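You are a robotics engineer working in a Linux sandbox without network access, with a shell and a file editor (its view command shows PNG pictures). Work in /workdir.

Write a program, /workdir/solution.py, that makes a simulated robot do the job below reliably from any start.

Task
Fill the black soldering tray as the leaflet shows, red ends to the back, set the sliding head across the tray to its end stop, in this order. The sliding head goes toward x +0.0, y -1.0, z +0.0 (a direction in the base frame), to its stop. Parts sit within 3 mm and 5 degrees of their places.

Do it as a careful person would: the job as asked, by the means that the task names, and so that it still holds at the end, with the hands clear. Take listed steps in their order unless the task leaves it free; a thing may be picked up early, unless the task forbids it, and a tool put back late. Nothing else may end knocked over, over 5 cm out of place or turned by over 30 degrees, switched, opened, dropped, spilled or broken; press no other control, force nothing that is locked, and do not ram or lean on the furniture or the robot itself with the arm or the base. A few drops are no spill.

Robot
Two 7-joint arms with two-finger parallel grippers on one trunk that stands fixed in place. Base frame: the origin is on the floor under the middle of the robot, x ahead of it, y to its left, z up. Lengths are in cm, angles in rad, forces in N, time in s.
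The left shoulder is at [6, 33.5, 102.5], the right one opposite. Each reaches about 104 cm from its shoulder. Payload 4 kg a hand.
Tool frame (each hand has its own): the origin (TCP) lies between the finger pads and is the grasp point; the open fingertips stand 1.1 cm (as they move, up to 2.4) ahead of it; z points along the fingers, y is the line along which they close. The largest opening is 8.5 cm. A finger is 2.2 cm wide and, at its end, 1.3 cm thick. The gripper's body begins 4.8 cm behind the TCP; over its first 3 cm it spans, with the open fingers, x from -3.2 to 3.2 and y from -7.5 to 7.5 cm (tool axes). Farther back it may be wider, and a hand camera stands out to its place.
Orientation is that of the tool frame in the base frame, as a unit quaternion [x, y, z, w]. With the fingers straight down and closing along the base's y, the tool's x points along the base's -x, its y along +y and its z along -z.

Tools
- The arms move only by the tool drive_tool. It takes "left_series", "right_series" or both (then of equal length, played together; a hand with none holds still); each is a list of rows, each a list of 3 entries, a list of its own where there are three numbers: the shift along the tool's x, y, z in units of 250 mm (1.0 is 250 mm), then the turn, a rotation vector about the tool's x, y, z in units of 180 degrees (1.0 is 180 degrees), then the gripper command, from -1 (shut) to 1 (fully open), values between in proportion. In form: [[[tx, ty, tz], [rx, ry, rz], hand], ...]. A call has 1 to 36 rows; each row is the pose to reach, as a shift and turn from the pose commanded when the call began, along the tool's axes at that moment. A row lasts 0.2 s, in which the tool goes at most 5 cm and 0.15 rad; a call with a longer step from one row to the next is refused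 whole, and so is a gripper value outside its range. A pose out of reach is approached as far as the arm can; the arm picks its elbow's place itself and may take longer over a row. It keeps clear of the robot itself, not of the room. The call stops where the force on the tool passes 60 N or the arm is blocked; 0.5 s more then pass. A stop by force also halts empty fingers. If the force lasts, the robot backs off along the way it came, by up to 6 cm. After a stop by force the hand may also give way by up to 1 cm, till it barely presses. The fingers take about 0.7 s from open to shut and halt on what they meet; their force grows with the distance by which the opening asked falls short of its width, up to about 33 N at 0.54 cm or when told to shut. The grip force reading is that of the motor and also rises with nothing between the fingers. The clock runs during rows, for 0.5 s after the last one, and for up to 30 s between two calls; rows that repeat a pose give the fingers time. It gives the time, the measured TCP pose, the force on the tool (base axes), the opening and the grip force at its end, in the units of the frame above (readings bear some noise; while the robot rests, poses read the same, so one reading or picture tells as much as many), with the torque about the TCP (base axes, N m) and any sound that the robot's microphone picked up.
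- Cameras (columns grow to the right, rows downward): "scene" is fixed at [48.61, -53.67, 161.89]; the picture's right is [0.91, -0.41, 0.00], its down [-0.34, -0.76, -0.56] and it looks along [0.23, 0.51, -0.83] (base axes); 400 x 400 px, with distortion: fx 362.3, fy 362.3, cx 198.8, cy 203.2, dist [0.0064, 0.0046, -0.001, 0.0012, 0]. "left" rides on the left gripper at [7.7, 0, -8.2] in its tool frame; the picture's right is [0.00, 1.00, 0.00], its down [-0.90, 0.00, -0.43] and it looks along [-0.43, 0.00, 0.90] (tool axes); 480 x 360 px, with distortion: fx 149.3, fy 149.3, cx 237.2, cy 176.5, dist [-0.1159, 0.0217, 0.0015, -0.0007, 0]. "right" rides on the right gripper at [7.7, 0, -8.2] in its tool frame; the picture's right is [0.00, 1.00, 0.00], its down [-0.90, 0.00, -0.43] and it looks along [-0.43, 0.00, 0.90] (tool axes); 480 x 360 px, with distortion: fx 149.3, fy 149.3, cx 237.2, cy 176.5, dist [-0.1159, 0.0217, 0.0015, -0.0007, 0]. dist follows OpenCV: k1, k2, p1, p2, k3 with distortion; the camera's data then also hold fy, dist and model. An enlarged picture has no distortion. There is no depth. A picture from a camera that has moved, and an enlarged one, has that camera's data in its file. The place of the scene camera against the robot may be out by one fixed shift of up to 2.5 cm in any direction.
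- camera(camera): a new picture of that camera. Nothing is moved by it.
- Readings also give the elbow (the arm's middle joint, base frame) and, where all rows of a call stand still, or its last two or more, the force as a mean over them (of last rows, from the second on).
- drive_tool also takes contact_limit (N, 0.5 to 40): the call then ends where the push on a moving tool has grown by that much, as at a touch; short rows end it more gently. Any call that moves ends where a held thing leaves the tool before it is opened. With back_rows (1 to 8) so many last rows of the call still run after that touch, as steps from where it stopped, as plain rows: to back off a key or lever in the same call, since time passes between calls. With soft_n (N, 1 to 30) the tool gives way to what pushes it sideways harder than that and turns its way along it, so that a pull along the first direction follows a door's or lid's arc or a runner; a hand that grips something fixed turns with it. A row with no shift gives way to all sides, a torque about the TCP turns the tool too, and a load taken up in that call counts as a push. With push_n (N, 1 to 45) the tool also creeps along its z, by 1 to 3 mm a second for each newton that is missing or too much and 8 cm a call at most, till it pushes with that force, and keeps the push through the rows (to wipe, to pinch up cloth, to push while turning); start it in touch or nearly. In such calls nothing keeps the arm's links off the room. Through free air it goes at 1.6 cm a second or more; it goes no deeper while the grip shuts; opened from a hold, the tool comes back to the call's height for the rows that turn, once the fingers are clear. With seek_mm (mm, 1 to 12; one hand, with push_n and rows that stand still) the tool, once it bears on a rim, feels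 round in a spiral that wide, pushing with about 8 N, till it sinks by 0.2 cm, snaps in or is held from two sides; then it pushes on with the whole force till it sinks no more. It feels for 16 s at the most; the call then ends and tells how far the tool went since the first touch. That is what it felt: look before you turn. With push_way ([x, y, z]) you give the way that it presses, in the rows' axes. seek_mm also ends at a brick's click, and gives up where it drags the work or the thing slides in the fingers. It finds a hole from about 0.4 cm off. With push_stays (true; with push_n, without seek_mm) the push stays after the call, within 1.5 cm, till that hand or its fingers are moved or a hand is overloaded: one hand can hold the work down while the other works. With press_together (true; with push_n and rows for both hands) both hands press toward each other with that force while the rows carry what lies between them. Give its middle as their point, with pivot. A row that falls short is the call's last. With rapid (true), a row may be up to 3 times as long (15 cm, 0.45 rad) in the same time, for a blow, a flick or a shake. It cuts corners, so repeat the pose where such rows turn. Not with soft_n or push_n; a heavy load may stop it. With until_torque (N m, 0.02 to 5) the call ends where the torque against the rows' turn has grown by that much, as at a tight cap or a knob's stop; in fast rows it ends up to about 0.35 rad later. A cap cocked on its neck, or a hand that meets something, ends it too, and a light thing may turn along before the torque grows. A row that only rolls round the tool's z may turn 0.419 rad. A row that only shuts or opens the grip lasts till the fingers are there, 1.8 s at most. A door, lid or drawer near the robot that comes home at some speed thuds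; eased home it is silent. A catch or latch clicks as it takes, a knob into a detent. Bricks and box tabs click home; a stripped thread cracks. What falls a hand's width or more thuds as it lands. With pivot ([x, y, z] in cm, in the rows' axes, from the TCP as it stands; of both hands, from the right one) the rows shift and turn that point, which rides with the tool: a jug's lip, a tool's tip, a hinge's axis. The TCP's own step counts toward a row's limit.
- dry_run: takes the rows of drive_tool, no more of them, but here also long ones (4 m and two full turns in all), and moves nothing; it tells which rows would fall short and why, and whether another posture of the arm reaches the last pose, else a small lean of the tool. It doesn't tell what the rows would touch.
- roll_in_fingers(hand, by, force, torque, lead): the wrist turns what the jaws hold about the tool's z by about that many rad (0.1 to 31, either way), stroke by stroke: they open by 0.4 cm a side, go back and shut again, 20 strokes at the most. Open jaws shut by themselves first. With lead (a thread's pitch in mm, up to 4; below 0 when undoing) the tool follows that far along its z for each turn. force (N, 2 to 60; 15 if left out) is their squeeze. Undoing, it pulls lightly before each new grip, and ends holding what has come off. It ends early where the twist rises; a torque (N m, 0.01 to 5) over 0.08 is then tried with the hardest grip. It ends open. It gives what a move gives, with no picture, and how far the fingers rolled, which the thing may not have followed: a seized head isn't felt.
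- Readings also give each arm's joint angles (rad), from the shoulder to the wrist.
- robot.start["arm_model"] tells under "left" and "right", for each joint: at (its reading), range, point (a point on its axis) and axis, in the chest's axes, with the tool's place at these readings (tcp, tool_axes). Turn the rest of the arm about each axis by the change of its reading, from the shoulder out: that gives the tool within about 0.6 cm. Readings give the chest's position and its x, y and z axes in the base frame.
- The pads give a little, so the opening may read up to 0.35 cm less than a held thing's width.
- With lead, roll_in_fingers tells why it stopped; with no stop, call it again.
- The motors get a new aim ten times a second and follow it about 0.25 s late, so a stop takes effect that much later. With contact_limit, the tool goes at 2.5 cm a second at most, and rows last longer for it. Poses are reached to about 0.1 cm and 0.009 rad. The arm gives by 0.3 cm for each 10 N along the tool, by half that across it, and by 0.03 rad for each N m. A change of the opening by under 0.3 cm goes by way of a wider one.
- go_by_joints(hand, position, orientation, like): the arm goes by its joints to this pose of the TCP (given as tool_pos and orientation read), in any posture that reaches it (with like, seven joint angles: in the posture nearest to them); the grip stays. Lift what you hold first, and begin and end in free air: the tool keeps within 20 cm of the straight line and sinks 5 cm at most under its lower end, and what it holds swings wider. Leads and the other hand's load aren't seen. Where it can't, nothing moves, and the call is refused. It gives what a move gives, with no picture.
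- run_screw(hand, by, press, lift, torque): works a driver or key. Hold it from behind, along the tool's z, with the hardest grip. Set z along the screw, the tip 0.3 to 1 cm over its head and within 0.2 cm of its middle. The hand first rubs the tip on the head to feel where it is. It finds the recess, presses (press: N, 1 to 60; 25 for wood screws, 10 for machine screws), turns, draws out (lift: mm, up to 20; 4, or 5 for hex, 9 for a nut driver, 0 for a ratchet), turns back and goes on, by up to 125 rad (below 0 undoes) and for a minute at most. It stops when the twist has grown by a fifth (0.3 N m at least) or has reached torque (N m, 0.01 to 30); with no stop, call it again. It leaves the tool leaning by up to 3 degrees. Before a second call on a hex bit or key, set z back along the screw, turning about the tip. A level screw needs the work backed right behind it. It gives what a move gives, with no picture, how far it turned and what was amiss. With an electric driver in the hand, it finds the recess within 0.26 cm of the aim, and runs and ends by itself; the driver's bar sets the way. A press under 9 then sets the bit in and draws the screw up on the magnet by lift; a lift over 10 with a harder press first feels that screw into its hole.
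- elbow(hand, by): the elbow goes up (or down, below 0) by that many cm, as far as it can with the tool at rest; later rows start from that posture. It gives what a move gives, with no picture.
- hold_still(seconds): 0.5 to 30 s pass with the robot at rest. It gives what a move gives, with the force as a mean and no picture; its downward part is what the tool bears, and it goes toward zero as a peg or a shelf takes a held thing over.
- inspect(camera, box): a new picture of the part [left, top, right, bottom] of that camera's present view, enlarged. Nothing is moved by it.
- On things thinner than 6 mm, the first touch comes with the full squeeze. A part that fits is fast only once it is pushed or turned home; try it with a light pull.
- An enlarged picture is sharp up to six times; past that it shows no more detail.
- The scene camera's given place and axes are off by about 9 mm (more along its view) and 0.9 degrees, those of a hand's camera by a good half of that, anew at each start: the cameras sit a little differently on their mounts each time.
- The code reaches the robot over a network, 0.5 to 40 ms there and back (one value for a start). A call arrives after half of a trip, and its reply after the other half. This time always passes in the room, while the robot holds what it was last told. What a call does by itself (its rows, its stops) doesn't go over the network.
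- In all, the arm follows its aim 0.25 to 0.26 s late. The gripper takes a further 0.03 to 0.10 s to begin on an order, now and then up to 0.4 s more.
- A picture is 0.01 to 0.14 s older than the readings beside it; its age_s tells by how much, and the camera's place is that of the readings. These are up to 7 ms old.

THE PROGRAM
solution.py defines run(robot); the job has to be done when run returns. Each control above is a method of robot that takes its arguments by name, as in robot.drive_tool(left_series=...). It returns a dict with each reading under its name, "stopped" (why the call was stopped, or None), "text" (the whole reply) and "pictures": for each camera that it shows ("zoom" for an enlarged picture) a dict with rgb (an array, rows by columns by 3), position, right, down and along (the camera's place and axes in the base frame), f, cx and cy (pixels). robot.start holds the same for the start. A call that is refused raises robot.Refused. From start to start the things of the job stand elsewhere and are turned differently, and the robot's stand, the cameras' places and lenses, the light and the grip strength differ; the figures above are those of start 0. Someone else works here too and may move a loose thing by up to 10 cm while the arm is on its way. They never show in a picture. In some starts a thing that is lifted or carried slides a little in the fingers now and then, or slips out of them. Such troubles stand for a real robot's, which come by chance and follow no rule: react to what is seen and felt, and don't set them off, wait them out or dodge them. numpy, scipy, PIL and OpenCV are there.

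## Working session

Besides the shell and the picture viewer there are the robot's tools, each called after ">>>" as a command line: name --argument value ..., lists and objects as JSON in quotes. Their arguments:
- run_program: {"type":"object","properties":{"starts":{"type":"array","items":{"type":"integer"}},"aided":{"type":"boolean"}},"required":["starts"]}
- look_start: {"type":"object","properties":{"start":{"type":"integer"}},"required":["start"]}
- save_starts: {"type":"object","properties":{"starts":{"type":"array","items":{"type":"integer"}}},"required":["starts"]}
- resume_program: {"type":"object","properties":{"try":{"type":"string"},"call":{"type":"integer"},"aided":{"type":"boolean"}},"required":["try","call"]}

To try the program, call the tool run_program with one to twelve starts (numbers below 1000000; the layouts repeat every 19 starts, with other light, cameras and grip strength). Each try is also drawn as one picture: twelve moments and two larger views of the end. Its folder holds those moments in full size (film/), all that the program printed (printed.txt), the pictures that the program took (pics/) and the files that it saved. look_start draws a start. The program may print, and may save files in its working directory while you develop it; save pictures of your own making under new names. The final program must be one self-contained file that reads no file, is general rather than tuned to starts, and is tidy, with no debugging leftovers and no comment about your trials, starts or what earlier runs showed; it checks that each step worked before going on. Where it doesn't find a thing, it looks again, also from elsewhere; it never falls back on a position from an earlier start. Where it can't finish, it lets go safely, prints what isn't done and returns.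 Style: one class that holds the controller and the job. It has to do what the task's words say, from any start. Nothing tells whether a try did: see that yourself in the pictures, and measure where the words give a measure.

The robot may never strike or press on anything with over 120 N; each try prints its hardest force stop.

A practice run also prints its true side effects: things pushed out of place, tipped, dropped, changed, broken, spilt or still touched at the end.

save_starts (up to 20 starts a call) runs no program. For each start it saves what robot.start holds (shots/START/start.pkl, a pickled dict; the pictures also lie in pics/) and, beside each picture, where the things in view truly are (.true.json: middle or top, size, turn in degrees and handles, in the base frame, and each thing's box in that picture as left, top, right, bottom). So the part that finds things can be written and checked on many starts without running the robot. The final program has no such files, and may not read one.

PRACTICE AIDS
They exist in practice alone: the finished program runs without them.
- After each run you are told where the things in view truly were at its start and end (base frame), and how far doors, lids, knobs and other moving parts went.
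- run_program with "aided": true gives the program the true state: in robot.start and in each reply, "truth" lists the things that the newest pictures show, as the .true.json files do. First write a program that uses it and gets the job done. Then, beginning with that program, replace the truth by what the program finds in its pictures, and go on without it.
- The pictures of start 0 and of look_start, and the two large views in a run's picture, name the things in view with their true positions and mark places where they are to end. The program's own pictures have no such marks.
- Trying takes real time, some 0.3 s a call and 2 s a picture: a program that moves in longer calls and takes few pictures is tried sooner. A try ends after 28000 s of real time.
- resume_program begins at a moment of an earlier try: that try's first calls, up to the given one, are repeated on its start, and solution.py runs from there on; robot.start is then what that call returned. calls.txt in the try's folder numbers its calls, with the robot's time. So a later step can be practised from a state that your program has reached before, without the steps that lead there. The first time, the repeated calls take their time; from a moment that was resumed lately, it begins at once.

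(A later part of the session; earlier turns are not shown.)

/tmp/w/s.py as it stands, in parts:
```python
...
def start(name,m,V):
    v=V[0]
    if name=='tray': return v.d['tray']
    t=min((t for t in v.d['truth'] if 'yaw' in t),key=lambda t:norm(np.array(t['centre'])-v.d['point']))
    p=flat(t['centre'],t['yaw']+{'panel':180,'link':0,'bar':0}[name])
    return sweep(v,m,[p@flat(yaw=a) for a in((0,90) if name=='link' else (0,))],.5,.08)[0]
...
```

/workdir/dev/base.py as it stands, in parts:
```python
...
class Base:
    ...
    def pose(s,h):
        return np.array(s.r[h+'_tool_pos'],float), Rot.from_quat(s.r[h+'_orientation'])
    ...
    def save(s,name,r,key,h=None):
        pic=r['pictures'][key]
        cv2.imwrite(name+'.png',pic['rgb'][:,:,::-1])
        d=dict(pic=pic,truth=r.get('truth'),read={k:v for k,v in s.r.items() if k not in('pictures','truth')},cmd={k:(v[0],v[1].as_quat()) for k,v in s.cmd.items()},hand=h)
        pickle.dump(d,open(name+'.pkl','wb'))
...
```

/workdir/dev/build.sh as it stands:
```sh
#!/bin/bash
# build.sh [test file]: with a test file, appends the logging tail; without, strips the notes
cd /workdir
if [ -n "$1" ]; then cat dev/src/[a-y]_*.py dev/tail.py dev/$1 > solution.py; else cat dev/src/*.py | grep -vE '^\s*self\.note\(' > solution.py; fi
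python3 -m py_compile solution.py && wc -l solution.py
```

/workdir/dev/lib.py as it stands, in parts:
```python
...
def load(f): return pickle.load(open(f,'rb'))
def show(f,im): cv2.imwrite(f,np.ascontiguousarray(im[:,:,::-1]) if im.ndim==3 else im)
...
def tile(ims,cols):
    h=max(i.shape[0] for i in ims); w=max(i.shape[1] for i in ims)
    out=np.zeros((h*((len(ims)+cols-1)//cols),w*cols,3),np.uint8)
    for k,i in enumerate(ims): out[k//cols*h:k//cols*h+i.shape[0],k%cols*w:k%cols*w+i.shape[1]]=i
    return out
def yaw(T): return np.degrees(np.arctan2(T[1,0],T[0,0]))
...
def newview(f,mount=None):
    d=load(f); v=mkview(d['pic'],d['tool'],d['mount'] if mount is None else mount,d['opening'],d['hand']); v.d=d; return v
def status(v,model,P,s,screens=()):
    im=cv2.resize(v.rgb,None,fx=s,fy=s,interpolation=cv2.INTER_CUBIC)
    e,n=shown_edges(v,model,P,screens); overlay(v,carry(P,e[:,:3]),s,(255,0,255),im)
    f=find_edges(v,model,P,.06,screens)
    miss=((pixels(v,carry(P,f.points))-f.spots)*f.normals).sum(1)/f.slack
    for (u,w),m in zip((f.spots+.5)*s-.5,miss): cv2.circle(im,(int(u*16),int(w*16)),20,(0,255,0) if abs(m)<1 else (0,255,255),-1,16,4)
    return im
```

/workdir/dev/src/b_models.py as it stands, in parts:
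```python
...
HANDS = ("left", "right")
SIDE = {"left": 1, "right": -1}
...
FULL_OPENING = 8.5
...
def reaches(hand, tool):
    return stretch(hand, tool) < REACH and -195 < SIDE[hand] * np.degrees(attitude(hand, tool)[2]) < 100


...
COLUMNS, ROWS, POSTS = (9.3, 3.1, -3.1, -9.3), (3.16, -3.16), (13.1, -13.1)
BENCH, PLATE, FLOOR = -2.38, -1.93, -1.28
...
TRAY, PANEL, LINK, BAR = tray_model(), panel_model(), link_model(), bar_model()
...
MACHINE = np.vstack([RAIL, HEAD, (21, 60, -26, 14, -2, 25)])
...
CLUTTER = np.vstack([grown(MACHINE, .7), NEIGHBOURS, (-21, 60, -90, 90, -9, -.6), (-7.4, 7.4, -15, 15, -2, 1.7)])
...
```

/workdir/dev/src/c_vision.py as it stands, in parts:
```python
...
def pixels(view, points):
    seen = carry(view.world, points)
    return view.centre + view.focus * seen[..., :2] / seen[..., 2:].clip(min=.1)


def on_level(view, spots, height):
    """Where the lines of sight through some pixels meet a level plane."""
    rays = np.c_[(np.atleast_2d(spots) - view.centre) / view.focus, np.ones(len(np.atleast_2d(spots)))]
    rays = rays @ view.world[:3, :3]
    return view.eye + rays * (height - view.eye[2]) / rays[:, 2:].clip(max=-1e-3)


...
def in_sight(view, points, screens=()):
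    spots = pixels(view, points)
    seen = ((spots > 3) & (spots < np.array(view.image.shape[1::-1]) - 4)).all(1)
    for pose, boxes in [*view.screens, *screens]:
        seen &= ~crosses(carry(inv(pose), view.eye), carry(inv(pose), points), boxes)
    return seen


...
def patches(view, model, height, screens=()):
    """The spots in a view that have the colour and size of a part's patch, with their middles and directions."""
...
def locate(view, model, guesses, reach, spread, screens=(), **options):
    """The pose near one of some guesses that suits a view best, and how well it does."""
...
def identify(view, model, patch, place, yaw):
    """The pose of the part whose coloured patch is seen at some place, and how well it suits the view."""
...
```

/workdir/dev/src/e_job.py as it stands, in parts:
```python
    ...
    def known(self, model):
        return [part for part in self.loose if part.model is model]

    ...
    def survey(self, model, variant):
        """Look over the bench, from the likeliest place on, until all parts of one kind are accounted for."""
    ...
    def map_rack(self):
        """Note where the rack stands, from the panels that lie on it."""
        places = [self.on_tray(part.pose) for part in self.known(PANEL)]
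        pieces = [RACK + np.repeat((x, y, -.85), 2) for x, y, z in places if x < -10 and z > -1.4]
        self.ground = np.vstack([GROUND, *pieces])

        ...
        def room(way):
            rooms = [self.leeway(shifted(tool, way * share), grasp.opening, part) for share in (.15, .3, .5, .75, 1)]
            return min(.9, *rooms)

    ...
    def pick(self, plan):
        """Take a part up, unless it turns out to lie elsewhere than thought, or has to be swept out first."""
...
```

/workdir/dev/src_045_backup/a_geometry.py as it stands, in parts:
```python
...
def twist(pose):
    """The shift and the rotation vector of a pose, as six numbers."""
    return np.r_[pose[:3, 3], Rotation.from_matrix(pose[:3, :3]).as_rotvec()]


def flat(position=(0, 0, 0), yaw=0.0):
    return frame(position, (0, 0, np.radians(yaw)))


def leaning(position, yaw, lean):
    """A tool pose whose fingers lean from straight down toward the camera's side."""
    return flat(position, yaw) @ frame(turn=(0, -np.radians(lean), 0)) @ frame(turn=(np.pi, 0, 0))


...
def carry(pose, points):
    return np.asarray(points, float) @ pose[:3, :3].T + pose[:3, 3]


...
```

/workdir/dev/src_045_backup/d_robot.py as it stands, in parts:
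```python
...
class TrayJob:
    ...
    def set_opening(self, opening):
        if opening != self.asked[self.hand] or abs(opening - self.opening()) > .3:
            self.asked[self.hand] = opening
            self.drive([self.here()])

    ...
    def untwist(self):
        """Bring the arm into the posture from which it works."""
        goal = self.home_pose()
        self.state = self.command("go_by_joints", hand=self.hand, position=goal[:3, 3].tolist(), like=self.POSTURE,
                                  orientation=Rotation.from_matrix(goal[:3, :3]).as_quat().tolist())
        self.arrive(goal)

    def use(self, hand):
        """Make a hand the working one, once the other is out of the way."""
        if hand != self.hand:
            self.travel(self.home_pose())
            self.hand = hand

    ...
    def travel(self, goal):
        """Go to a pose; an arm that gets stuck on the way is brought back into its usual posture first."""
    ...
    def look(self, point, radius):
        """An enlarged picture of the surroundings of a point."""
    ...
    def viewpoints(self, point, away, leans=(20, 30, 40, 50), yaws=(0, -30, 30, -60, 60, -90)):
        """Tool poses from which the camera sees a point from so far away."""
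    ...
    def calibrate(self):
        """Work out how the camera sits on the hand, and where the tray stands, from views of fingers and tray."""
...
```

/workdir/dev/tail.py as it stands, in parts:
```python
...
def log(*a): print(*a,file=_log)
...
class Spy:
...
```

```bash
cd /workdir; cat > /tmp/w/p4.py <<'E'
exec(open('/workdir/dev/lib.py').read())
ims=[]
V=[newview(f'/workdir/runs/045_start29/v{k:03d}.pkl') for k in (25,26,30)]
h=V[0].d['tray'][2,3]+BENCH+1.3
for patch,place,yw in patches(V[0],PANEL,h):
    if norm(place[:2]-(75.5,9))<1.5: pose,q=identify(V[0],PANEL,patch,place,yw); print(place,yw,q,twist(pose))
for v in V:
    p,q=locate(v,PANEL,[pose],.6,(.8,.8,.8,.1,.1,.2)); print(q,p[:3,3],p[:3,2],np.degrees(np.arccos(p[2,2])),yaw(p), [ (t['centre'],t['tilt'],t['yaw']) for t in v.d['truth'] if 'solar' in t['name'] and t['tilt']>9])
    im=status(v,PANEL,p,2); u=(pixels(v,p[:3,3])*2).astype(float); ims.append(cv2.getRectSubPix(im,(440,440),tuple(u)))
show('/tmp/w/a.png',tile(ims,3))
E
python3 /tmp/w/p4.py
```

```text
[75.5    9.036 75.352] 109.41098976135254 0.7818181818181819 [72.829  8.834 76.837  0.742 -0.568  0.211]
0.7909090909090909 [72.819  8.835 76.881] [-0.417 -0.684  0.598] 53.25510679500887 -1.1950766223801064 [([72.9, 8.8, 76.8], 33, -175.0)]
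0.509090909090909 [72.777  8.826 77.015] [-0.421 -0.677  0.604] 52.84626859136174 -1.0988542614616073 [([72.9, 8.8, 76.8], 33, -175.0)]
0.08636363636363636 [72.352  8.426 77.312] [-0.48  -0.703  0.524] 58.368903939337116 -1.4496300931251258 [([72.9, 8.8, 76.8], 33, -175.0)]
```

View /tmp/w/a.png

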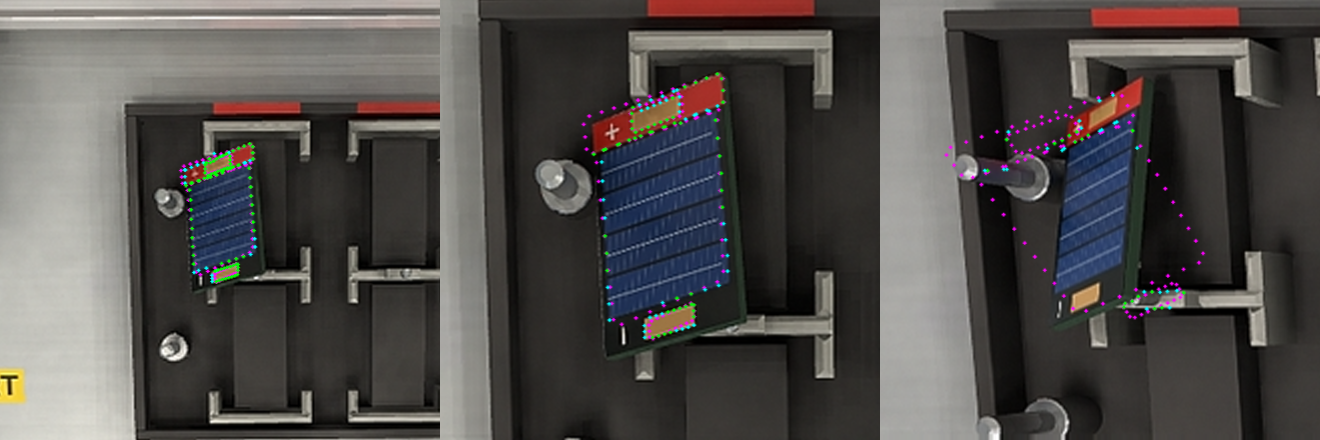

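```bash
cd /workdir; cat > dev/t_drop.py <<'E'
class Drop(Dev):
    def survey2(s,point,r): return s.look(point,r)
    def notice2(s,point,r): return s.look(point,r)
    def go(s):
        rng=np.random.default_rng(int(abs(s.robot.start['left_tool_pos'][0]*1000+s.robot.start['left_tool_pos'][1]*77777)))
        for s.hand in HANDS: s.untwist()
        for hand in HANDS[::-1]: s.use(hand); s.calibrate()
        s.sought=s.tray@flat((-14,8,0)); s.survey(PANEL,0); s.map_rack()
        for x,y in ((0,12),(0,4),(0,-4),(0,-12),(0,-20),(-2,40)):
            try:
                hand='left' if y>0 else 'right'
                plan=s.plan(s.slots[1 if y>0 else 2],s.known(PANEL),(hand,))
                s.pick(plan)
                if not s.held: continue
                for _ in range(50):
                    tool=leaning(carry(s.tray,(x+rng.uniform(-4,3),y+rng.uniform(-1,1),rng.uniform(6,10)-2*(abs(y)>15))),rng.uniform(-90,40)*SIDE[hand],rng.choice([rng.uniform(0,30),rng.uniform(-35,-20),rng.uniform(45,60)]))
                    if reaches(hand,tool) and s.room(tool,CLUTTER)>1.2: break
                s.travel(tool); s.held=None; s.set_opening(4.9); s.set_opening(8.5)
            except Mishap as m: log('# MISHAP',m)
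        for spot,variant in (((0,8),0),((0,8),1),((0,8),2),((-14,8),0),((0,35),0),((0,35),1),((0,-8),0),((0,-8),1),((0,-8),2),((-14,-10),0)):
            s.use('left' if spot[1]>0 else 'right'); point=carry(s.tray,(*spot,BENCH))
            poses=list(islice(s.viewpoints(point,29.2),2*variant+1))
            s.asked[s.hand]=FULL_OPENING; s.travel(poses[-1]); v=s.survey2(point,16.7)
            for t in list(s.robot.truth):
                c=np.array(t.get('centre',(0,0,0)))
                if 'solar' in t['name'] and (c[0]>61 or t['tilt']>5) and in_sight(v,c[None])[0]: s.notice2(c+rng.uniform(-1.5,1.5,3)*(1,1,0),7.9)
        s.save()
def run(robot):
    Drop(Spy(robot)).go()
E
dev/build.sh t_drop.py
```

```text
1627 solution.py
```

>>> run_program --starts '[21,22,23,24,25,26,27,28]' --aided true

```text
start 21: the program ran to its end; ended at 301 s after 142 calls; force stops 0; side effects: none; picture: runs/046_start21/film.png
truly, at the start (base frame, cm): red-ended solar panel middle [57.7, 30.0, 75.5], turned 177.0 degrees; red-ended solar panel middle [57.3, 23.3, 75.5], turned 179.0 degrees; red-ended solar panel middle [56.9, 16.6, 75.5], turned -2.0 degrees; red-ended solar panel middle [56.6, 9.9, 75.5], turned 176.0 degrees; red-ended solar panel middle [56.2, 3.2, 75.5], turned -4.0 degrees; red-ended solar panel middle [55.8, -3.5, 75.5], turned 177.0 degrees; red-ended solar panel middle [55.4, -10.2, 75.5], turned 175.0 degrees; red-ended solar panel middle [55.0, -16.8, 75.5], turned -3.0 degrees; copper link middle [66.0, 29.7, 74.7], turned 7.0 degrees; copper link middle [89.3, 23.2, 74.7], turned -11.0 degrees; copper link middle [93.0, 19.5, 74.7], turned -8.0 degrees; hold-down bar middle [71.8, -29.1, 74.6], turned 5.0 degrees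; hold-down bar middle [64.3, -37.8, 74.6], turned -4.0 degrees; sliding head middle [76.1, 21.0, 85.6], slid to 0.0 (shut 0.0, open 41.0); long panel board middle [56.4, 6.6, 74.7], turned -93.0 degrees; red test lead middle [59.5, 47.8, 74.3]
truly, at the end (base frame, cm): red-ended solar panel middle [57.7, 30.0, 75.5], turned 177.0 degrees; red-ended solar panel middle [68.3, 1.6, 76.5], turned 81.0 degrees; red-ended solar panel middle [56.9, 16.6, 75.5], turned -2.0 degrees; red-ended solar panel middle [79.6, 10.0, 75.6], turned 107.0 degrees; red-ended solar panel middle [66.4, 32.9, 74.2], turned 92.0 degrees; red-ended solar panel middle [71.1, -14.2, 76.6], turned -141.0 degrees; red-ended solar panel middle [55.4, -10.2, 75.5], turned 175.0 degrees; red-ended solar panel middle [72.4, -22.1, 74.7], turned -101.0 degrees; copper link middle [66.1, 29.4, 74.7], turned 5.0 degrees; copper link middle [73.4, 36.1, 74.7], turned 27.0 degrees; copper link middle [89.3, 23.2, 74.7], turned -11.0 degrees; copper link middle [93.0, 19.5, 74.7], turned -8.0 degrees; hold-down bar middle [71.8, -29.1, 74.6], turned 5.0 degrees; hold-down bar middle [64.3, -37.8, 74.6], turned -4.0 degrees; sliding head middle [76.1, 21.0, 85.6], slid to 0.0 (shut 0.0, open 41.0); long panel board middle [56.4, 6.6, 74.7], turned -93.0 degrees
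truly, parts that move: sliding head slides from 0 (shut) to 410 (open) mm: 0 at the start, 0 to 0 on the way, 0 at the end

start 22: the program ran to its end; ended at 272 s after 140 calls; force stops 0; side effects: none; picture: runs/046_start22/film.png
truly, at the start (base frame, cm): red-ended solar panel middle [54.2, 28.4, 75.5], turned -178.0 degrees; red-ended solar panel middle [54.4, 21.7, 75.5], turned -176.0 degrees; red-ended solar panel middle [54.7, 15.0, 75.5], turned 3.0 degrees; red-ended solar panel middle [54.9, 8.3, 75.5], turned -179.0 degrees; red-ended solar panel middle [55.2, 1.6, 75.5], turned 1.0 degrees; red-ended solar panel middle [55.4, -5.1, 75.5], turned -178.0 degrees; red-ended solar panel middle [55.6, -11.8, 75.5], turned -180.0 degrees; red-ended solar panel middle [55.9, -18.5, 75.5], turned 2.0 degrees; copper link middle [72.2, 36.9, 74.7], turned -15.0 degrees; copper link middle [63.2, 32.2, 74.7], turned -3.0 degrees; copper link middle [76.0, 31.1, 74.7], turned -32.0 degrees; copper link middle [81.2, 34.5, 74.7], turned -29.0 degrees; hold-down bar middle [74.5, -31.5, 74.6], turned -1.0 degrees; hold-down bar middle [70.3, -38.1, 74.6], turned -13.0 degrees; sliding head middle [76.1, 21.0, 85.6], slid to 0.0 (shut 0.0, open 41.0); red test lead middle [59.5, 47.8, 74.3]
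truly, at the end (base frame, cm): red-ended solar panel middle [54.2, 28.4, 75.5], turned -178.0 degrees; red-ended solar panel middle [54.4, 21.7, 75.5], turned -176.0 degrees; red-ended solar panel middle [54.7, 15.0, 75.5], turned 3.0 degrees; red-ended solar panel middle [67.6, 7.0, 76.4], turned 114.0 degrees; red-ended solar panel middle [71.4, -20.9, 75.0], turned -135.0 degrees; red-ended solar panel middle [73.3, 0.3, 76.5], turned 75.0 degrees; red-ended solar panel middle [74.3, -7.6, 76.5], turned -78.0 degrees; red-ended solar panel middle [69.0, -20.9, 74.7], turned -55.0 degrees; copper link middle [72.2, 36.9, 74.7], turned -15.0 degrees; copper link middle [63.2, 32.2, 74.7], turned -3.0 degrees; copper link middle [76.0, 31.1, 74.7], turned -32.0 degrees; copper link middle [81.2, 34.5, 74.7], turned -29.0 degrees; hold-down bar middle [74.5, -31.5, 74.6], turned -1.0 degrees; hold-down bar middle [70.3, -38.1, 74.6], turned -13.0 degrees; sliding head middle [76.1, 21.0, 85.6], slid to 0.0 (shut 0.0, open 41.0); long panel board middle [55.0, 5.0, 74.7], turned -88.0 degrees
truly, parts that move: sliding head slides from 0 (shut) to 410 (open) mm: 0 at the start, 0 to 0 on the way, 0 at the end

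start 23: the program ran to its end; ended at 269 s after 151 calls; force stops 0; side effects: none; picture: runs/046_start23/film.png
truly, at the start (base frame, cm): red-ended solar panel middle [54.5, 27.0, 75.5], turned -178.0 degrees; red-ended solar panel middle [54.7, 20.3, 75.5], turned -176.0 degrees; red-ended solar panel middle [54.9, 13.6, 75.5], turned 3.0 degrees; red-ended solar panel middle [55.1, 6.9, 75.5], turned -179.0 degrees; red-ended solar panel middle [55.3, 0.2, 75.5], turned 1.0 degrees; red-ended solar panel middle [55.5, -6.5, 75.5], turned -178.0 degrees; red-ended solar panel middle [55.7, -13.2, 75.5], turned 180.0 degrees; red-ended solar panel middle [56.0, -19.9, 75.5], turned 2.0 degrees; copper link middle [66.4, 29.6, 74.7], turned 8.0 degrees; copper link middle [61.3, 33.0, 74.7], turned 11.0 degrees; copper link middle [85.9, 31.7, 74.7], turned -33.0 degrees; copper link middle [90.4, 29.6, 74.7], turned 17.0 degrees; hold-down bar middle [68.9, -28.8, 74.6], turned 6.0 degrees; hold-down bar middle [72.7, -39.9, 74.6], turned -6.0 degrees; sliding head middle [76.1, 21.0, 85.6], slid to 0.0 (shut 0.0, open 41.0); red test lead middle [59.5, 47.8, 74.3]
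truly, at the end (base frame, cm): red-ended solar panel middle [72.9, 39.7, 74.1], turned -159.0 degrees; red-ended solar panel middle [67.3, -0.6, 76.0], turned 93.0 degrees; red-ended solar panel middle [54.9, 13.6, 75.5], turned 3.0 degrees; red-ended solar panel middle [79.4, 8.2, 75.8], turned 180.0 degrees; red-ended solar panel middle [55.3, 0.2, 75.5], turned 1.0 degrees; red-ended solar panel middle [68.2, -4.4, 76.8], turned -133.0 degrees; red-ended solar panel middle [73.8, -10.2, 76.5], turned -103.0 degrees; red-ended solar panel middle [75.0, -20.3, 74.7], turned -148.0 degrees; copper link middle [66.4, 29.6, 74.7], turned 8.0 degrees; copper link middle [61.3, 33.0, 74.7], turned 11.0 degrees; copper link middle [85.9, 31.7, 74.7], turned -33.0 degrees; copper link middle [90.4, 29.6, 74.7], turned 17.0 degrees; hold-down bar middle [68.9, -28.8, 74.6], turned 6.0 degrees; hold-down bar middle [72.7, -39.9, 74.6], turned -6.0 degrees; sliding head middle [76.1, 21.0, 85.6], slid to 0.0 (shut 0.0, open 41.0); long panel board middle [55.2, 3.6, 74.7], turned -88.0 degrees
truly, parts that move: sliding head slides from 0 (shut) to 410 (open) mm: 0 at the start, 0 to 0 on the way, 0 at the end

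start 24: the program ran to its end; ended at 257 s after 143 calls; force stops 0; side effects: none; picture: runs/046_start24/film.png
truly, at the start (base frame, cm): red-ended solar panel middle [55.7, 26.0, 75.5], turned 178.0 degrees; red-ended solar panel middle [55.5, 19.3, 75.5], turned -180.0 degrees; red-ended solar panel middle [55.4, 12.6, 75.5], turned -1.0 degrees; red-ended solar panel middle [55.2, 5.9, 75.5], turned 177.0 degrees; red-ended solar panel middle [55.0, -0.8, 75.5], turned -3.0 degrees; red-ended solar panel middle [54.8, -7.5, 75.5], turned 178.0 degrees; red-ended solar panel middle [54.6, -14.2, 75.5], turned 176.0 degrees; red-ended solar panel middle [54.5, -20.9, 75.5], turned -2.0 degrees; copper link middle [60.2, 34.5, 74.7], turned -30.0 degrees; copper link middle [68.8, 35.4, 74.7], turned 24.0 degrees; copper link middle [75.8, 32.4, 74.7], turned 21.0 degrees; copper link middle [85.2, 34.6, 74.7], turned -12.0 degrees; hold-down bar middle [71.3, -29.2, 74.6], turned 5.0 degrees; hold-down bar middle [73.0, -35.1, 74.6], turned 1.0 degrees; sliding head middle [76.1, 21.0, 85.6], slid to 0.0 (shut 0.0, open 41.0); long panel board middle [55.1, 2.5, 74.7], turned -92.0 degrees
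truly, at the end (base frame, cm): red-ended solar panel middle [69.1, 39.1, 74.1], turned 138.0 degrees; red-ended solar panel middle [74.3, -1.1, 76.4], turned 54.0 degrees; red-ended solar panel middle [55.4, 12.6, 75.5], turned -1.0 degrees; red-ended solar panel middle [70.2, 10.7, 76.9], turned 153.0 degrees; red-ended solar panel middle [73.7, -21.0, 74.9], turned -112.0 degrees; red-ended solar panel middle [72.7, -9.1, 76.5], turned -180.0 degrees; red-ended solar panel middle [68.1, -22.5, 74.7], turned -154.0 degrees; red-ended solar panel middle [54.5, -20.9, 75.5], turned -2.0 degrees; copper link middle [60.2, 34.5, 74.7], turned -30.0 degrees; copper link middle [68.8, 35.4, 74.7], turned 24.0 degrees; copper link middle [75.8, 32.4, 74.7], turned 21.0 degrees; copper link middle [85.2, 34.6, 74.7], turned -12.0 degrees; hold-down bar middle [71.3, -29.2, 74.6], turned 5.0 degrees; hold-down bar middle [73.0, -35.1, 74.6], turned 1.0 degrees; sliding head middle [76.1, 21.0, 85.6], slid to 0.0 (shut 0.0, open 41.0); long panel board middle [55.1, 2.5, 74.7], turned -92.0 degrees
truly, parts that move: sliding head slides from 0 (shut) to 410 (open) mm: 0 at the start, 0 to 0 on the way, 0 at the end

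start 25: the program ran to its end; ended at 349 s after 149 calls; force stops 0; side effects: none; picture: runs/046_start25/film.png
truly, at the start (base frame, cm): red-ended solar panel middle [55.1, 23.9, 75.5], turned 179.0 degrees; red-ended solar panel middle [55.0, 17.2, 75.5], turned -179.0 degrees; red-ended solar panel middle [54.9, 10.5, 75.5], turned 0.0 degrees; red-ended solar panel middle [54.8, 3.8, 75.5], turned 178.0 degrees; red-ended solar panel middle [54.7, -2.9, 75.5], turned -2.0 degrees; red-ended solar panel middle [54.6, -9.6, 75.5], turned 179.0 degrees; red-ended solar panel middle [54.5, -16.3, 75.5], turned 177.0 degrees; red-ended solar panel middle [54.5, -23.0, 75.5], turned -1.0 degrees; copper link middle [61.0, 28.5, 74.7], turned 9.0 degrees; copper link middle [67.6, 34.0, 74.7], turned 6.0 degrees; hold-down bar middle [73.8, -29.8, 74.6], turned 1.0 degrees; hold-down bar middle [67.7, -39.2, 74.6], turned -3.0 degrees; sliding head middle [76.1, 21.0, 85.6], slid to 0.0 (shut 0.0, open 41.0); long panel board middle [54.8, 0.4, 74.7], turned -91.0 degrees
truly, at the end (base frame, cm): red-ended solar panel middle [55.1, 23.9, 75.5], turned 179.0 degrees; red-ended solar panel middle [55.0, 17.2, 75.5], turned -179.0 degrees; red-ended solar panel middle [75.4, 33.9, 74.2], turned 96.0 degrees; red-ended solar panel middle [68.7, 8.9, 76.6], turned 65.0 degrees; red-ended solar panel middle [67.5, -19.5, 74.7], turned 179.0 degrees; red-ended solar panel middle [72.6, 3.4, 76.4], turned -174.0 degrees; red-ended solar panel middle [82.0, -2.9, 74.7], turned 170.0 degrees; red-ended solar panel middle [69.0, -22.1, 75.0], turned 152.0 degrees; copper link middle [61.0, 28.5, 74.7], turned 9.0 degrees; copper link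 middle [67.6, 34.0, 74.7], turned 6.0 degrees; copper link middle [71.9, 36.0, 74.7], turned 1.0 degrees; hold-down bar middle [73.8, -29.8, 74.6], turned 1.0 degrees; hold-down bar middle [67.7, -39.2, 74.6], turned -3.0 degrees; sliding head middle [76.1, 21.0, 85.6], slid to 0.0 (shut 0.0, open 41.0); long panel board middle [54.8, 0.4, 74.7], turned -91.0 degrees; red test lead middle [59.5, 47.8, 74.3]
truly, parts that move: sliding head slides from 0 (shut) to 410 (open) mm: 0 at the start, 0 to 0 on the way, 0 at the end

start 26: the program ran to its end; ended at 284 s after 153 calls; force stops 0; side effects: none; picture: runs/046_start26/film.png
truly, at the start (base frame, cm): red-ended solar panel middle [57.4, 29.0, 75.5], turned 180.0 degrees; red-ended solar panel middle [57.4, 22.3, 75.5], turned -178.0 degrees; red-ended solar panel middle [57.3, 15.6, 75.5], turned 1.0 degrees; red-ended solar panel middle [57.2, 8.9, 75.5], turned 179.0 degrees; red-ended solar panel middle [57.2, 2.2, 75.5], turned -1.0 degrees; red-ended solar panel middle [57.1, -4.5, 75.5], turned 180.0 degrees; red-ended solar panel middle [57.1, -11.2, 75.5], turned 178.0 degrees; red-ended solar panel middle [57.0, -17.9, 75.5], turned 0.0 degrees; copper link middle [71.9, 35.7, 74.7], turned -13.0 degrees; copper link middle [64.5, 28.8, 74.7], turned 2.0 degrees; copper link middle [87.3, 24.5, 74.7], turned -13.0 degrees; copper link middle [77.1, 34.0, 74.7], turned -5.0 degrees; hold-down bar middle [67.4, -30.8, 74.6], turned 0.0 degrees; hold-down bar middle [74.8, -38.1, 74.6], turned -2.0 degrees; sliding head middle [76.1, 21.0, 85.6], slid to 0.0 (shut 0.0, open 41.0); red test lead middle [59.5, 47.8, 74.3]
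truly, at the end (base frame, cm): red-ended solar panel middle [57.4, 29.0, 75.5], turned 180.0 degrees; red-ended solar panel middle [66.7, 33.8, 74.1], turned 111.0 degrees; red-ended solar panel middle [57.3, 15.6, 75.5], turned 1.0 degrees; red-ended solar panel middle [72.3, 9.5, 76.6], turned 134.0 degrees; red-ended solar panel middle [72.2, -22.1, 74.7], turned -175.0 degrees; red-ended solar panel middle [73.2, 2.5, 76.5], turned 85.0 degrees; red-ended solar panel middle [74.9, -7.3, 76.5], turned -177.0 degrees; red-ended solar panel middle [75.0, -11.4, 76.5], turned 12.0 degrees; copper link middle [71.9, 35.7, 74.7], turned -13.0 degrees; copper link middle [64.5, 28.8, 74.7], turned 2.0 degrees; copper link middle [87.3, 24.5, 74.7], turned -13.0 degrees; copper link middle [77.1, 34.0, 74.7], turned -5.0 degrees; hold-down bar middle [67.4, -30.8, 74.6], turned 0.0 degrees; hold-down bar middle [74.8, -38.1, 74.6], turned -2.0 degrees; sliding head middle [76.1, 21.0, 85.6], slid to 0.0 (shut 0.0, open 41.0); long panel board middle [57.2, 5.6, 74.7], turned -90.0 degrees
truly, parts that move: sliding head slides from 0 (shut) to 410 (open) mm: 0 at the start, 0 to 0 on the way, 0 at the end

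start 27: the program ran to its end; ended at 266 s after 148 calls; force stops 0; side effects: none; picture: runs/046_start27/film.png
truly, at the start (base frame, cm): red-ended solar panel middle [57.6, 26.8, 75.5], turned 177.0 degrees; red-ended solar panel middle [57.3, 20.1, 75.5], turned 179.0 degrees; red-ended solar panel middle [57.0, 13.4, 75.5], turned -2.0 degrees; red-ended solar panel middle [56.7, 6.7, 75.5], turned 176.0 degrees; red-ended solar panel middle [56.4, 0.0, 75.5], turned -4.0 degrees; red-ended solar panel middle [56.1, -6.6, 75.5], turned 177.0 degrees; red-ended solar panel middle [55.7, -13.3, 75.5], turned 175.0 degrees; red-ended solar panel middle [55.4, -20.0, 75.5], turned -3.0 degrees; copper link middle [63.8, 31.8, 74.7], turned 25.0 degrees; copper link middle [77.1, 35.8, 74.7], turned 5.0 degrees; copper link middle [72.2, 33.6, 74.7], turned -2.0 degrees; copper link middle [73.9, 29.5, 74.7], turned -1.0 degrees; hold-down bar middle [65.2, -29.1, 74.6], turned 7.0 degrees; hold-down bar middle [74.2, -39.7, 74.6], turned 3.0 degrees; sliding head middle [76.1, 21.0, 85.6], slid to 0.0 (shut 0.0, open 41.0); red test lead middle [59.5, 47.8, 74.3]
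truly, at the end (base frame, cm): red-ended solar panel middle [74.2, 38.5, 74.1], turned -170.0 degrees; red-ended solar panel middle [80.4, -1.5, 75.5], turned -179.0 degrees; red-ended solar panel middle [57.0, 13.4, 75.5], turned -2.0 degrees; red-ended solar panel middle [67.8, 6.1, 76.5], turned 99.0 degrees; red-ended solar panel middle [67.7, -21.8, 74.7], turned -135.0 degrees; red-ended solar panel middle [74.7, -4.7, 76.5], turned -122.0 degrees; red-ended solar panel middle [71.8, -13.8, 76.4], turned -150.0 degrees; red-ended solar panel middle [55.4, -20.0, 75.5], turned -3.0 degrees; copper link middle [63.8, 31.8, 74.7], turned 25.0 degrees; copper link middle [77.1, 35.8, 74.7], turned 5.0 degrees; copper link middle [72.2, 33.6, 74.7], turned -2.0 degrees; copper link middle [73.9, 29.5, 74.7], turned -1.0 degrees; hold-down bar middle [65.2, -29.1, 74.6], turned 7.0 degrees; hold-down bar middle [74.2, -39.7, 74.6], turned 3.0 degrees; sliding head middle [76.1, 21.0, 85.6], slid to 0.0 (shut 0.0, open 41.0); long panel board middle [56.5, 3.4, 74.7], turned -93.0 degrees
truly, parts that move: sliding head slides from 0 (shut) to 410 (open) mm: 0 at the start, 0 to 0 on the way, 0 at the end

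start 28: the program ran to its end; ended at 282 s after 152 calls; force stops 0; side effects: none; picture: runs/046_start28/film.png
truly, at the start (base frame, cm): red-ended solar panel middle [56.8, 30.9, 75.5], turned 177.0 degrees; red-ended solar panel middle [56.5, 24.2, 75.5], turned 179.0 degrees; red-ended solar panel middle [56.1, 17.5, 75.5], turned -2.0 degrees; red-ended solar panel middle [55.8, 10.8, 75.5], turned 176.0 degrees; red-ended solar panel middle [55.5, 4.2, 75.5], turned -4.0 degrees; red-ended solar panel middle [55.1, -2.5, 75.5], turned 177.0 degrees; red-ended solar panel middle [54.8, -9.2, 75.5], turned 175.0 degrees; red-ended solar panel middle [54.5, -15.9, 75.5], turned -3.0 degrees; copper link middle [66.0, 34.9, 74.7], turned 8.0 degrees; copper link middle [70.6, 31.7, 74.7], turned 19.0 degrees; copper link middle [84.6, 29.6, 74.7], turned 16.0 degrees; copper link middle [76.7, 31.3, 74.7], turned -1.0 degrees; hold-down bar middle [66.5, -29.3, 74.6], turned -2.0 degrees; hold-down bar middle [75.1, -38.1, 74.6], turned 23.0 degrees; sliding head middle [76.1, 21.0, 85.6], slid to 0.0 (shut 0.0, open 41.0); long panel board middle [55.6, 7.5, 74.7], turned -93.0 degrees
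truly, at the end (base frame, cm): red-ended solar panel middle [56.8, 30.9, 75.5], turned 177.0 degrees; red-ended solar panel middle [65.4, 37.8, 74.1], turned -179.0 degrees; red-ended solar panel middle [56.1, 17.5, 75.5], turned -2.0 degrees; red-ended solar panel middle [74.0, 3.7, 76.8], turned -145.0 degrees; red-ended solar panel middle [75.7, -21.8, 74.7], turned -173.0 degrees; red-ended solar panel middle [73.0, 8.2, 76.5], turned 128.0 degrees; red-ended solar panel middle [74.2, -9.3, 76.5], turned -63.0 degrees; red-ended solar panel middle [72.1, -13.6, 76.5], turned 26.0 degrees; copper link middle [66.0, 34.9, 74.7], turned 8.0 degrees; copper link middle [70.6, 31.7, 74.7], turned 19.0 degrees; copper link middle [84.6, 29.6, 74.7], turned 16.0 degrees; copper link middle [76.7, 31.3, 74.7], turned -1.0 degrees; hold-down bar middle [66.5, -29.3, 74.6], turned -2.0 degrees; hold-down bar middle [75.1, -38.1, 74.6], turned 23.0 degrees; sliding head middle [76.1, 21.0, 85.6], slid to 0.0 (shut 0.0, open 41.0); long panel board middle [55.6, 7.5, 74.7], turned -93.0 degrees
truly, parts that move: sliding head slides from 0 (shut) to 410 (open) mm: 0 at the start, 0 to 0 on the way, 0 at the end
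```

```bash
cd /workdir; cat > /tmp/w/p5.py <<'E'
exec(open('/workdir/dev/lib.py').read())
import glob
ims=[]
for r in sorted(glob.glob('/workdir/runs/046_*')):
    fs=[f for f in sorted(glob.glob(r+'/v*.pkl')) if load(f)['who']=='survey2']
    d=load(fs[0])
    print(r[-7:],[(t['centre'],t['tilt']) for f in fs[-1:] for t in load(f)['truth'] if 'solar' in t['name'] and t['centre'][0]>61])
    for f in (fs[0],fs[6]): ims.append(load(f)['pic']['rgb'][30:300])
show('/tmp/w/a.png',tile(ims,4))
E
python3 /tmp/w/p5.py
```

```text
start21 [([68.3, 1.6, 76.5], 169), ([79.6, 10.0, 75.6], 20), ([66.4, 32.9, 74.2], 2), ([71.1, -14.2, 76.6], 8), ([72.4, -22.1, 74.7], 0)]
start22 [([67.6, 7.0, 76.4], 11), ([71.4, -20.9, 75.0], 175), ([73.3, 0.3, 76.5], 11), ([74.3, -7.6, 76.5], 9), ([69.0, -20.9, 74.7], 0)]
start23 [([72.9, 39.7, 74.1], 0), ([67.3, -0.6, 76.0], 17), ([79.4, 8.2, 75.8], 159), ([68.2, -4.4, 76.8], 22), ([73.8, -10.2, 76.5], 10), ([75.0, -20.3, 74.7], 0)]
start24 [([69.1, 39.1, 74.1], 0), ([74.3, -1.1, 76.4], 12), ([70.2, 10.7, 76.9], 39), ([73.7, -21.0, 74.9], 3), ([72.7, -9.1, 76.5], 27), ([68.1, -22.5, 74.7], 180)]
start25 [([75.4, 33.9, 74.2], 3), ([68.7, 8.9, 76.6], 10), ([67.5, -19.5, 74.7], 0), ([72.6, 3.4, 76.4], 24), ([82.0, -2.9, 74.7], 0), ([69.0, -22.1, 75.0], 5)]
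start26 [([66.7, 33.8, 74.1], 0), ([72.3, 9.5, 76.6], 9), ([72.2, -22.1, 74.7], 0), ([73.2, 2.5, 76.5], 10), ([74.9, -7.3, 76.5], 25), ([75.0, -11.4, 76.5], 173)]
start27 [([74.2, 38.5, 74.1], 0), ([80.4, -1.5, 75.5], 16), ([67.8, 6.1, 76.5], 11), ([67.7, -21.8, 74.7], 0), ([74.7, -4.7, 76.5], 7), ([71.8, -13.8, 76.4], 44)]
start28 [([65.4, 37.8, 74.1], 0), ([74.0, 3.7, 76.8], 0), ([75.7, -21.8, 74.7], 0), ([73.0, 8.2, 76.5], 7), ([74.2, -9.3, 76.5], 11), ([72.1, -13.6, 76.5], 41)]
```

View /tmp/w/a.png

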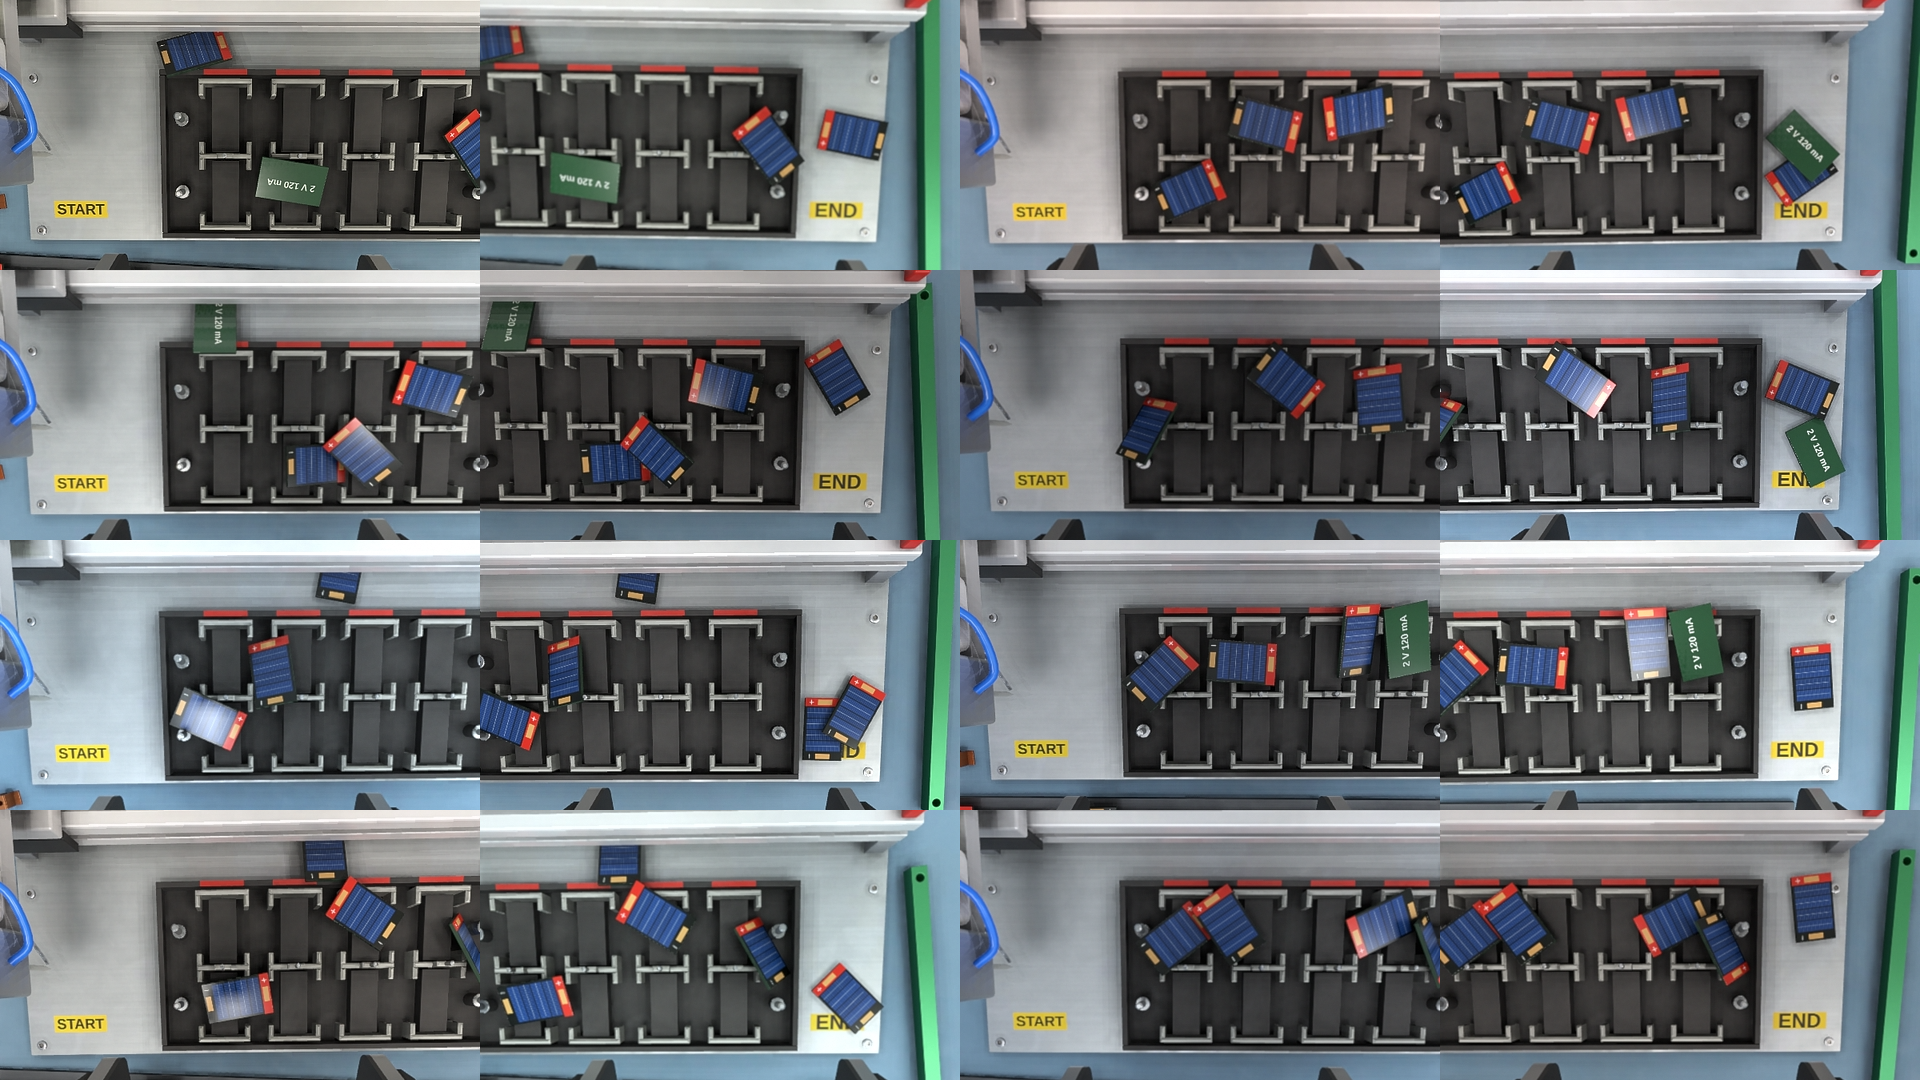

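```bash
cd /workdir; cat > /tmp/w/p6.py <<'E'
import os; os.environ['OMP_NUM_THREADS']='1'; os.environ['OPENBLAS_NUM_THREADS']='1'
exec(open('/workdir/dev/lib.py').read())
cv2.setNumThreads(1)
import glob
from multiprocessing import Pool
def one(r):
    rows=[]; fs=sorted(glob.glob(r+'/v*.pkl')); V=[]
    for f in fs:
        if load(f)['who'] in('survey2','notice2'):
            v=newview(f); v.k=int(f[-7:-4]); v.screens.append((v.d['tray'],MACHINE)); V.append(v)
    for i,v in enumerate(V):
        if v.d['who']=='survey2': s=v; h=v.d['tray'][2,3]+BENCH+1.3; cands=list(patches(s,PANEL,h)); continue
        T=[t for t in v.d['truth'] if 'solar' in t['name']]
        t=min(T,key=lambda t:norm(np.array(t['centre'])-v.d['point'])); c=np.array(t['centre'])
        marks=[on_level(s,pixels(s,carry(v.d['tray'],(7.15,y,-.36))),h)[0] for y in COLUMNS]
        out=[]
        for patch,place,yw in cands:
            if norm(place-on_level(s,pixels(s,c),h)[0])<3.6 and min(norm(m-place) for m in marks)>.8:
                t0=time.time(); pose,q=identify(v,PANEL,patch,place,yw)
                tt=min(T,key=lambda t:norm(np.array(t['centre'])-pose[:3,3]))
                e=norm(pose[:3,3]-tt['centre']); te=abs(np.degrees(np.arccos(pose[2,2].clip(-1,1)))-tt['tilt'])
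                out.append((q,e,te,tt is t,time.time()-t0))
        rows.append((r[-2:],tuple(t['centre']),t['tilt'],v.k,out))
    return rows
if __name__=='__main__':
    rows=sum(Pool(2).map(one,sorted(glob.glob('/workdir/runs/046_*')),1),[])
    pickle.dump(rows,open('/tmp/w/rows.pkl','wb'))
    from collections import defaultdict
    D=defaultdict(str); tot=defaultdict(int); ts=[]
    for r,c,tilt,k,out in rows:
        ts+=[o[4] for o in out]
        good=any(q>.65 and e<.8 and te<8 and me for q,e,te,me,_ in out); bad=[(q,e,te) for q,e,te,me,_ in out if q>.65 and not(e<.8 and te<8)]
        ch='X' if bad else 'o' if good else '-' if out else '.'
        tot[ch]+=1; D[(r,tuple(np.round(c).astype(int).tolist()),5*round(tilt/5))]+=ch+(f'({k}:{bad[0][0]:.2f},{bad[0][1]:.1f},{bad[0][2]:.0f})' if bad else f'({k})' if ch=='-' and '-v' in sys.argv else '')
    for k,v in D.items():
        if set(v)-set('o.') or 'o' not in v: print(k,v)
    print(dict(tot),np.mean(ts),np.max(ts))
E
time python3 /tmp/w/p6.py
```

```text
('21', (80, 10, 76), 20) oooX(50:0.73,1.2,11)X(59:0.68,1.0,1)
('22', (74, -8, 76), 10) ooX(42:0.78,3.1,1)ooo
('22', (69, -21, 75), 0) -X(52:0.71,0.5,9)oX(62:0.72,6.3,13)o
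('23', (67, -1, 76), 15) -o-o----
('23', (79, 8, 76), 160) ...X(52:0.92,1.5,0)X(58:0.69,2.6,52).
('23', (68, -4, 77), 20) oooX(45:0.65,2.4,7)oooo
('24', (70, 11, 77), 40) X(31:0.66,5.8,9)oo.X(53:1.00,1.9,2)
('24', (73, -9, 76), 25) oo-oo
('25', (69, 9, 77), 10) oo-oo.
('25', (73, 3, 76), 25) ooo--.
('26', (75, -7, 76), 25) ..X(46:0.83,5.8,6)...
('27', (80, -2, 76), 15) ......
('27', (75, -5, 76), 5) ......
('28', (73, 8, 76), 5) ......
('28', (72, -14, 76), 40) .-ooo
('28', (76, -22, 75), 0) X(51:0.84,4.9,2)oo
{'o': 152, '.': 40, 'X': 12, '-': 12} 0.3364946091840715 1.6248478889465332
real	0m40.211s
user	1m13.022s
sys	0m1.066s
```

```bash
cd /workdir; cat > /tmp/w/p7.py <<'E'
exec(open('/workdir/dev/lib.py').read())
import glob
ims=[]
for a in sys.argv[1:]:
    r,k=a.split(':'); k=int(k); R=f'/workdir/runs/046_start{r}'
    v=newview(f'{R}/v{k:03d}.pkl'); v.screens.append((v.d['tray'],MACHINE)); j=k
    while load(f'{R}/v{j:03d}.pkl')['who']!='survey2': j-=1
    s=newview(f'{R}/v{j:03d}.pkl'); h=v.d['tray'][2,3]+BENCH+1.3
    T=[t for t in v.d['truth'] if 'solar' in t['name']]
    t=min(T,key=lambda t:norm(np.array(t['centre'])-v.d['point'])); c=np.array(t['centre'])
    marks=[on_level(s,pixels(s,carry(v.d['tray'],(7.15,y,-.36))),h)[0] for y in COLUMNS]
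    best=None
    for patch,place,yw in patches(s,PANEL,h):
        if norm(place-on_level(s,pixels(s,c),h)[0])<3.6 and min(norm(m-place) for m in marks)>.8:
            pose,q=identify(v,PANEL,patch,place,yw); tt=min(T,key=lambda t:norm(np.array(t['centre'])-pose[:3,3])); e=norm(pose[:3,3]-tt['centre'])
            sc=e*(q>.65)+.01*q
            if best is None or sc>best[0]: best=(sc,pose,q,e)
    if best is None: continue
    _,pose,q,e=best
    im=status(v,PANEL,pose,1); cv2.putText(im,f'{a} q{q:.2f} e{e:.1f} t{np.degrees(np.arccos(pose[2,2])):.0f}/{t["tilt"]} z{pose[2,3]-c[2]:.1f}',(4,14),0,.5,(255,255,0)); ims.append(im)
show('/tmp/w/a.png',tile(ims,4))
E
python3 /tmp/w/p7.py 21:50 21:59 22:42 22:52 22:62 23:52 23:58 23:45 24:31 24:53 26:46 28:51
```

```text
(no output)
```

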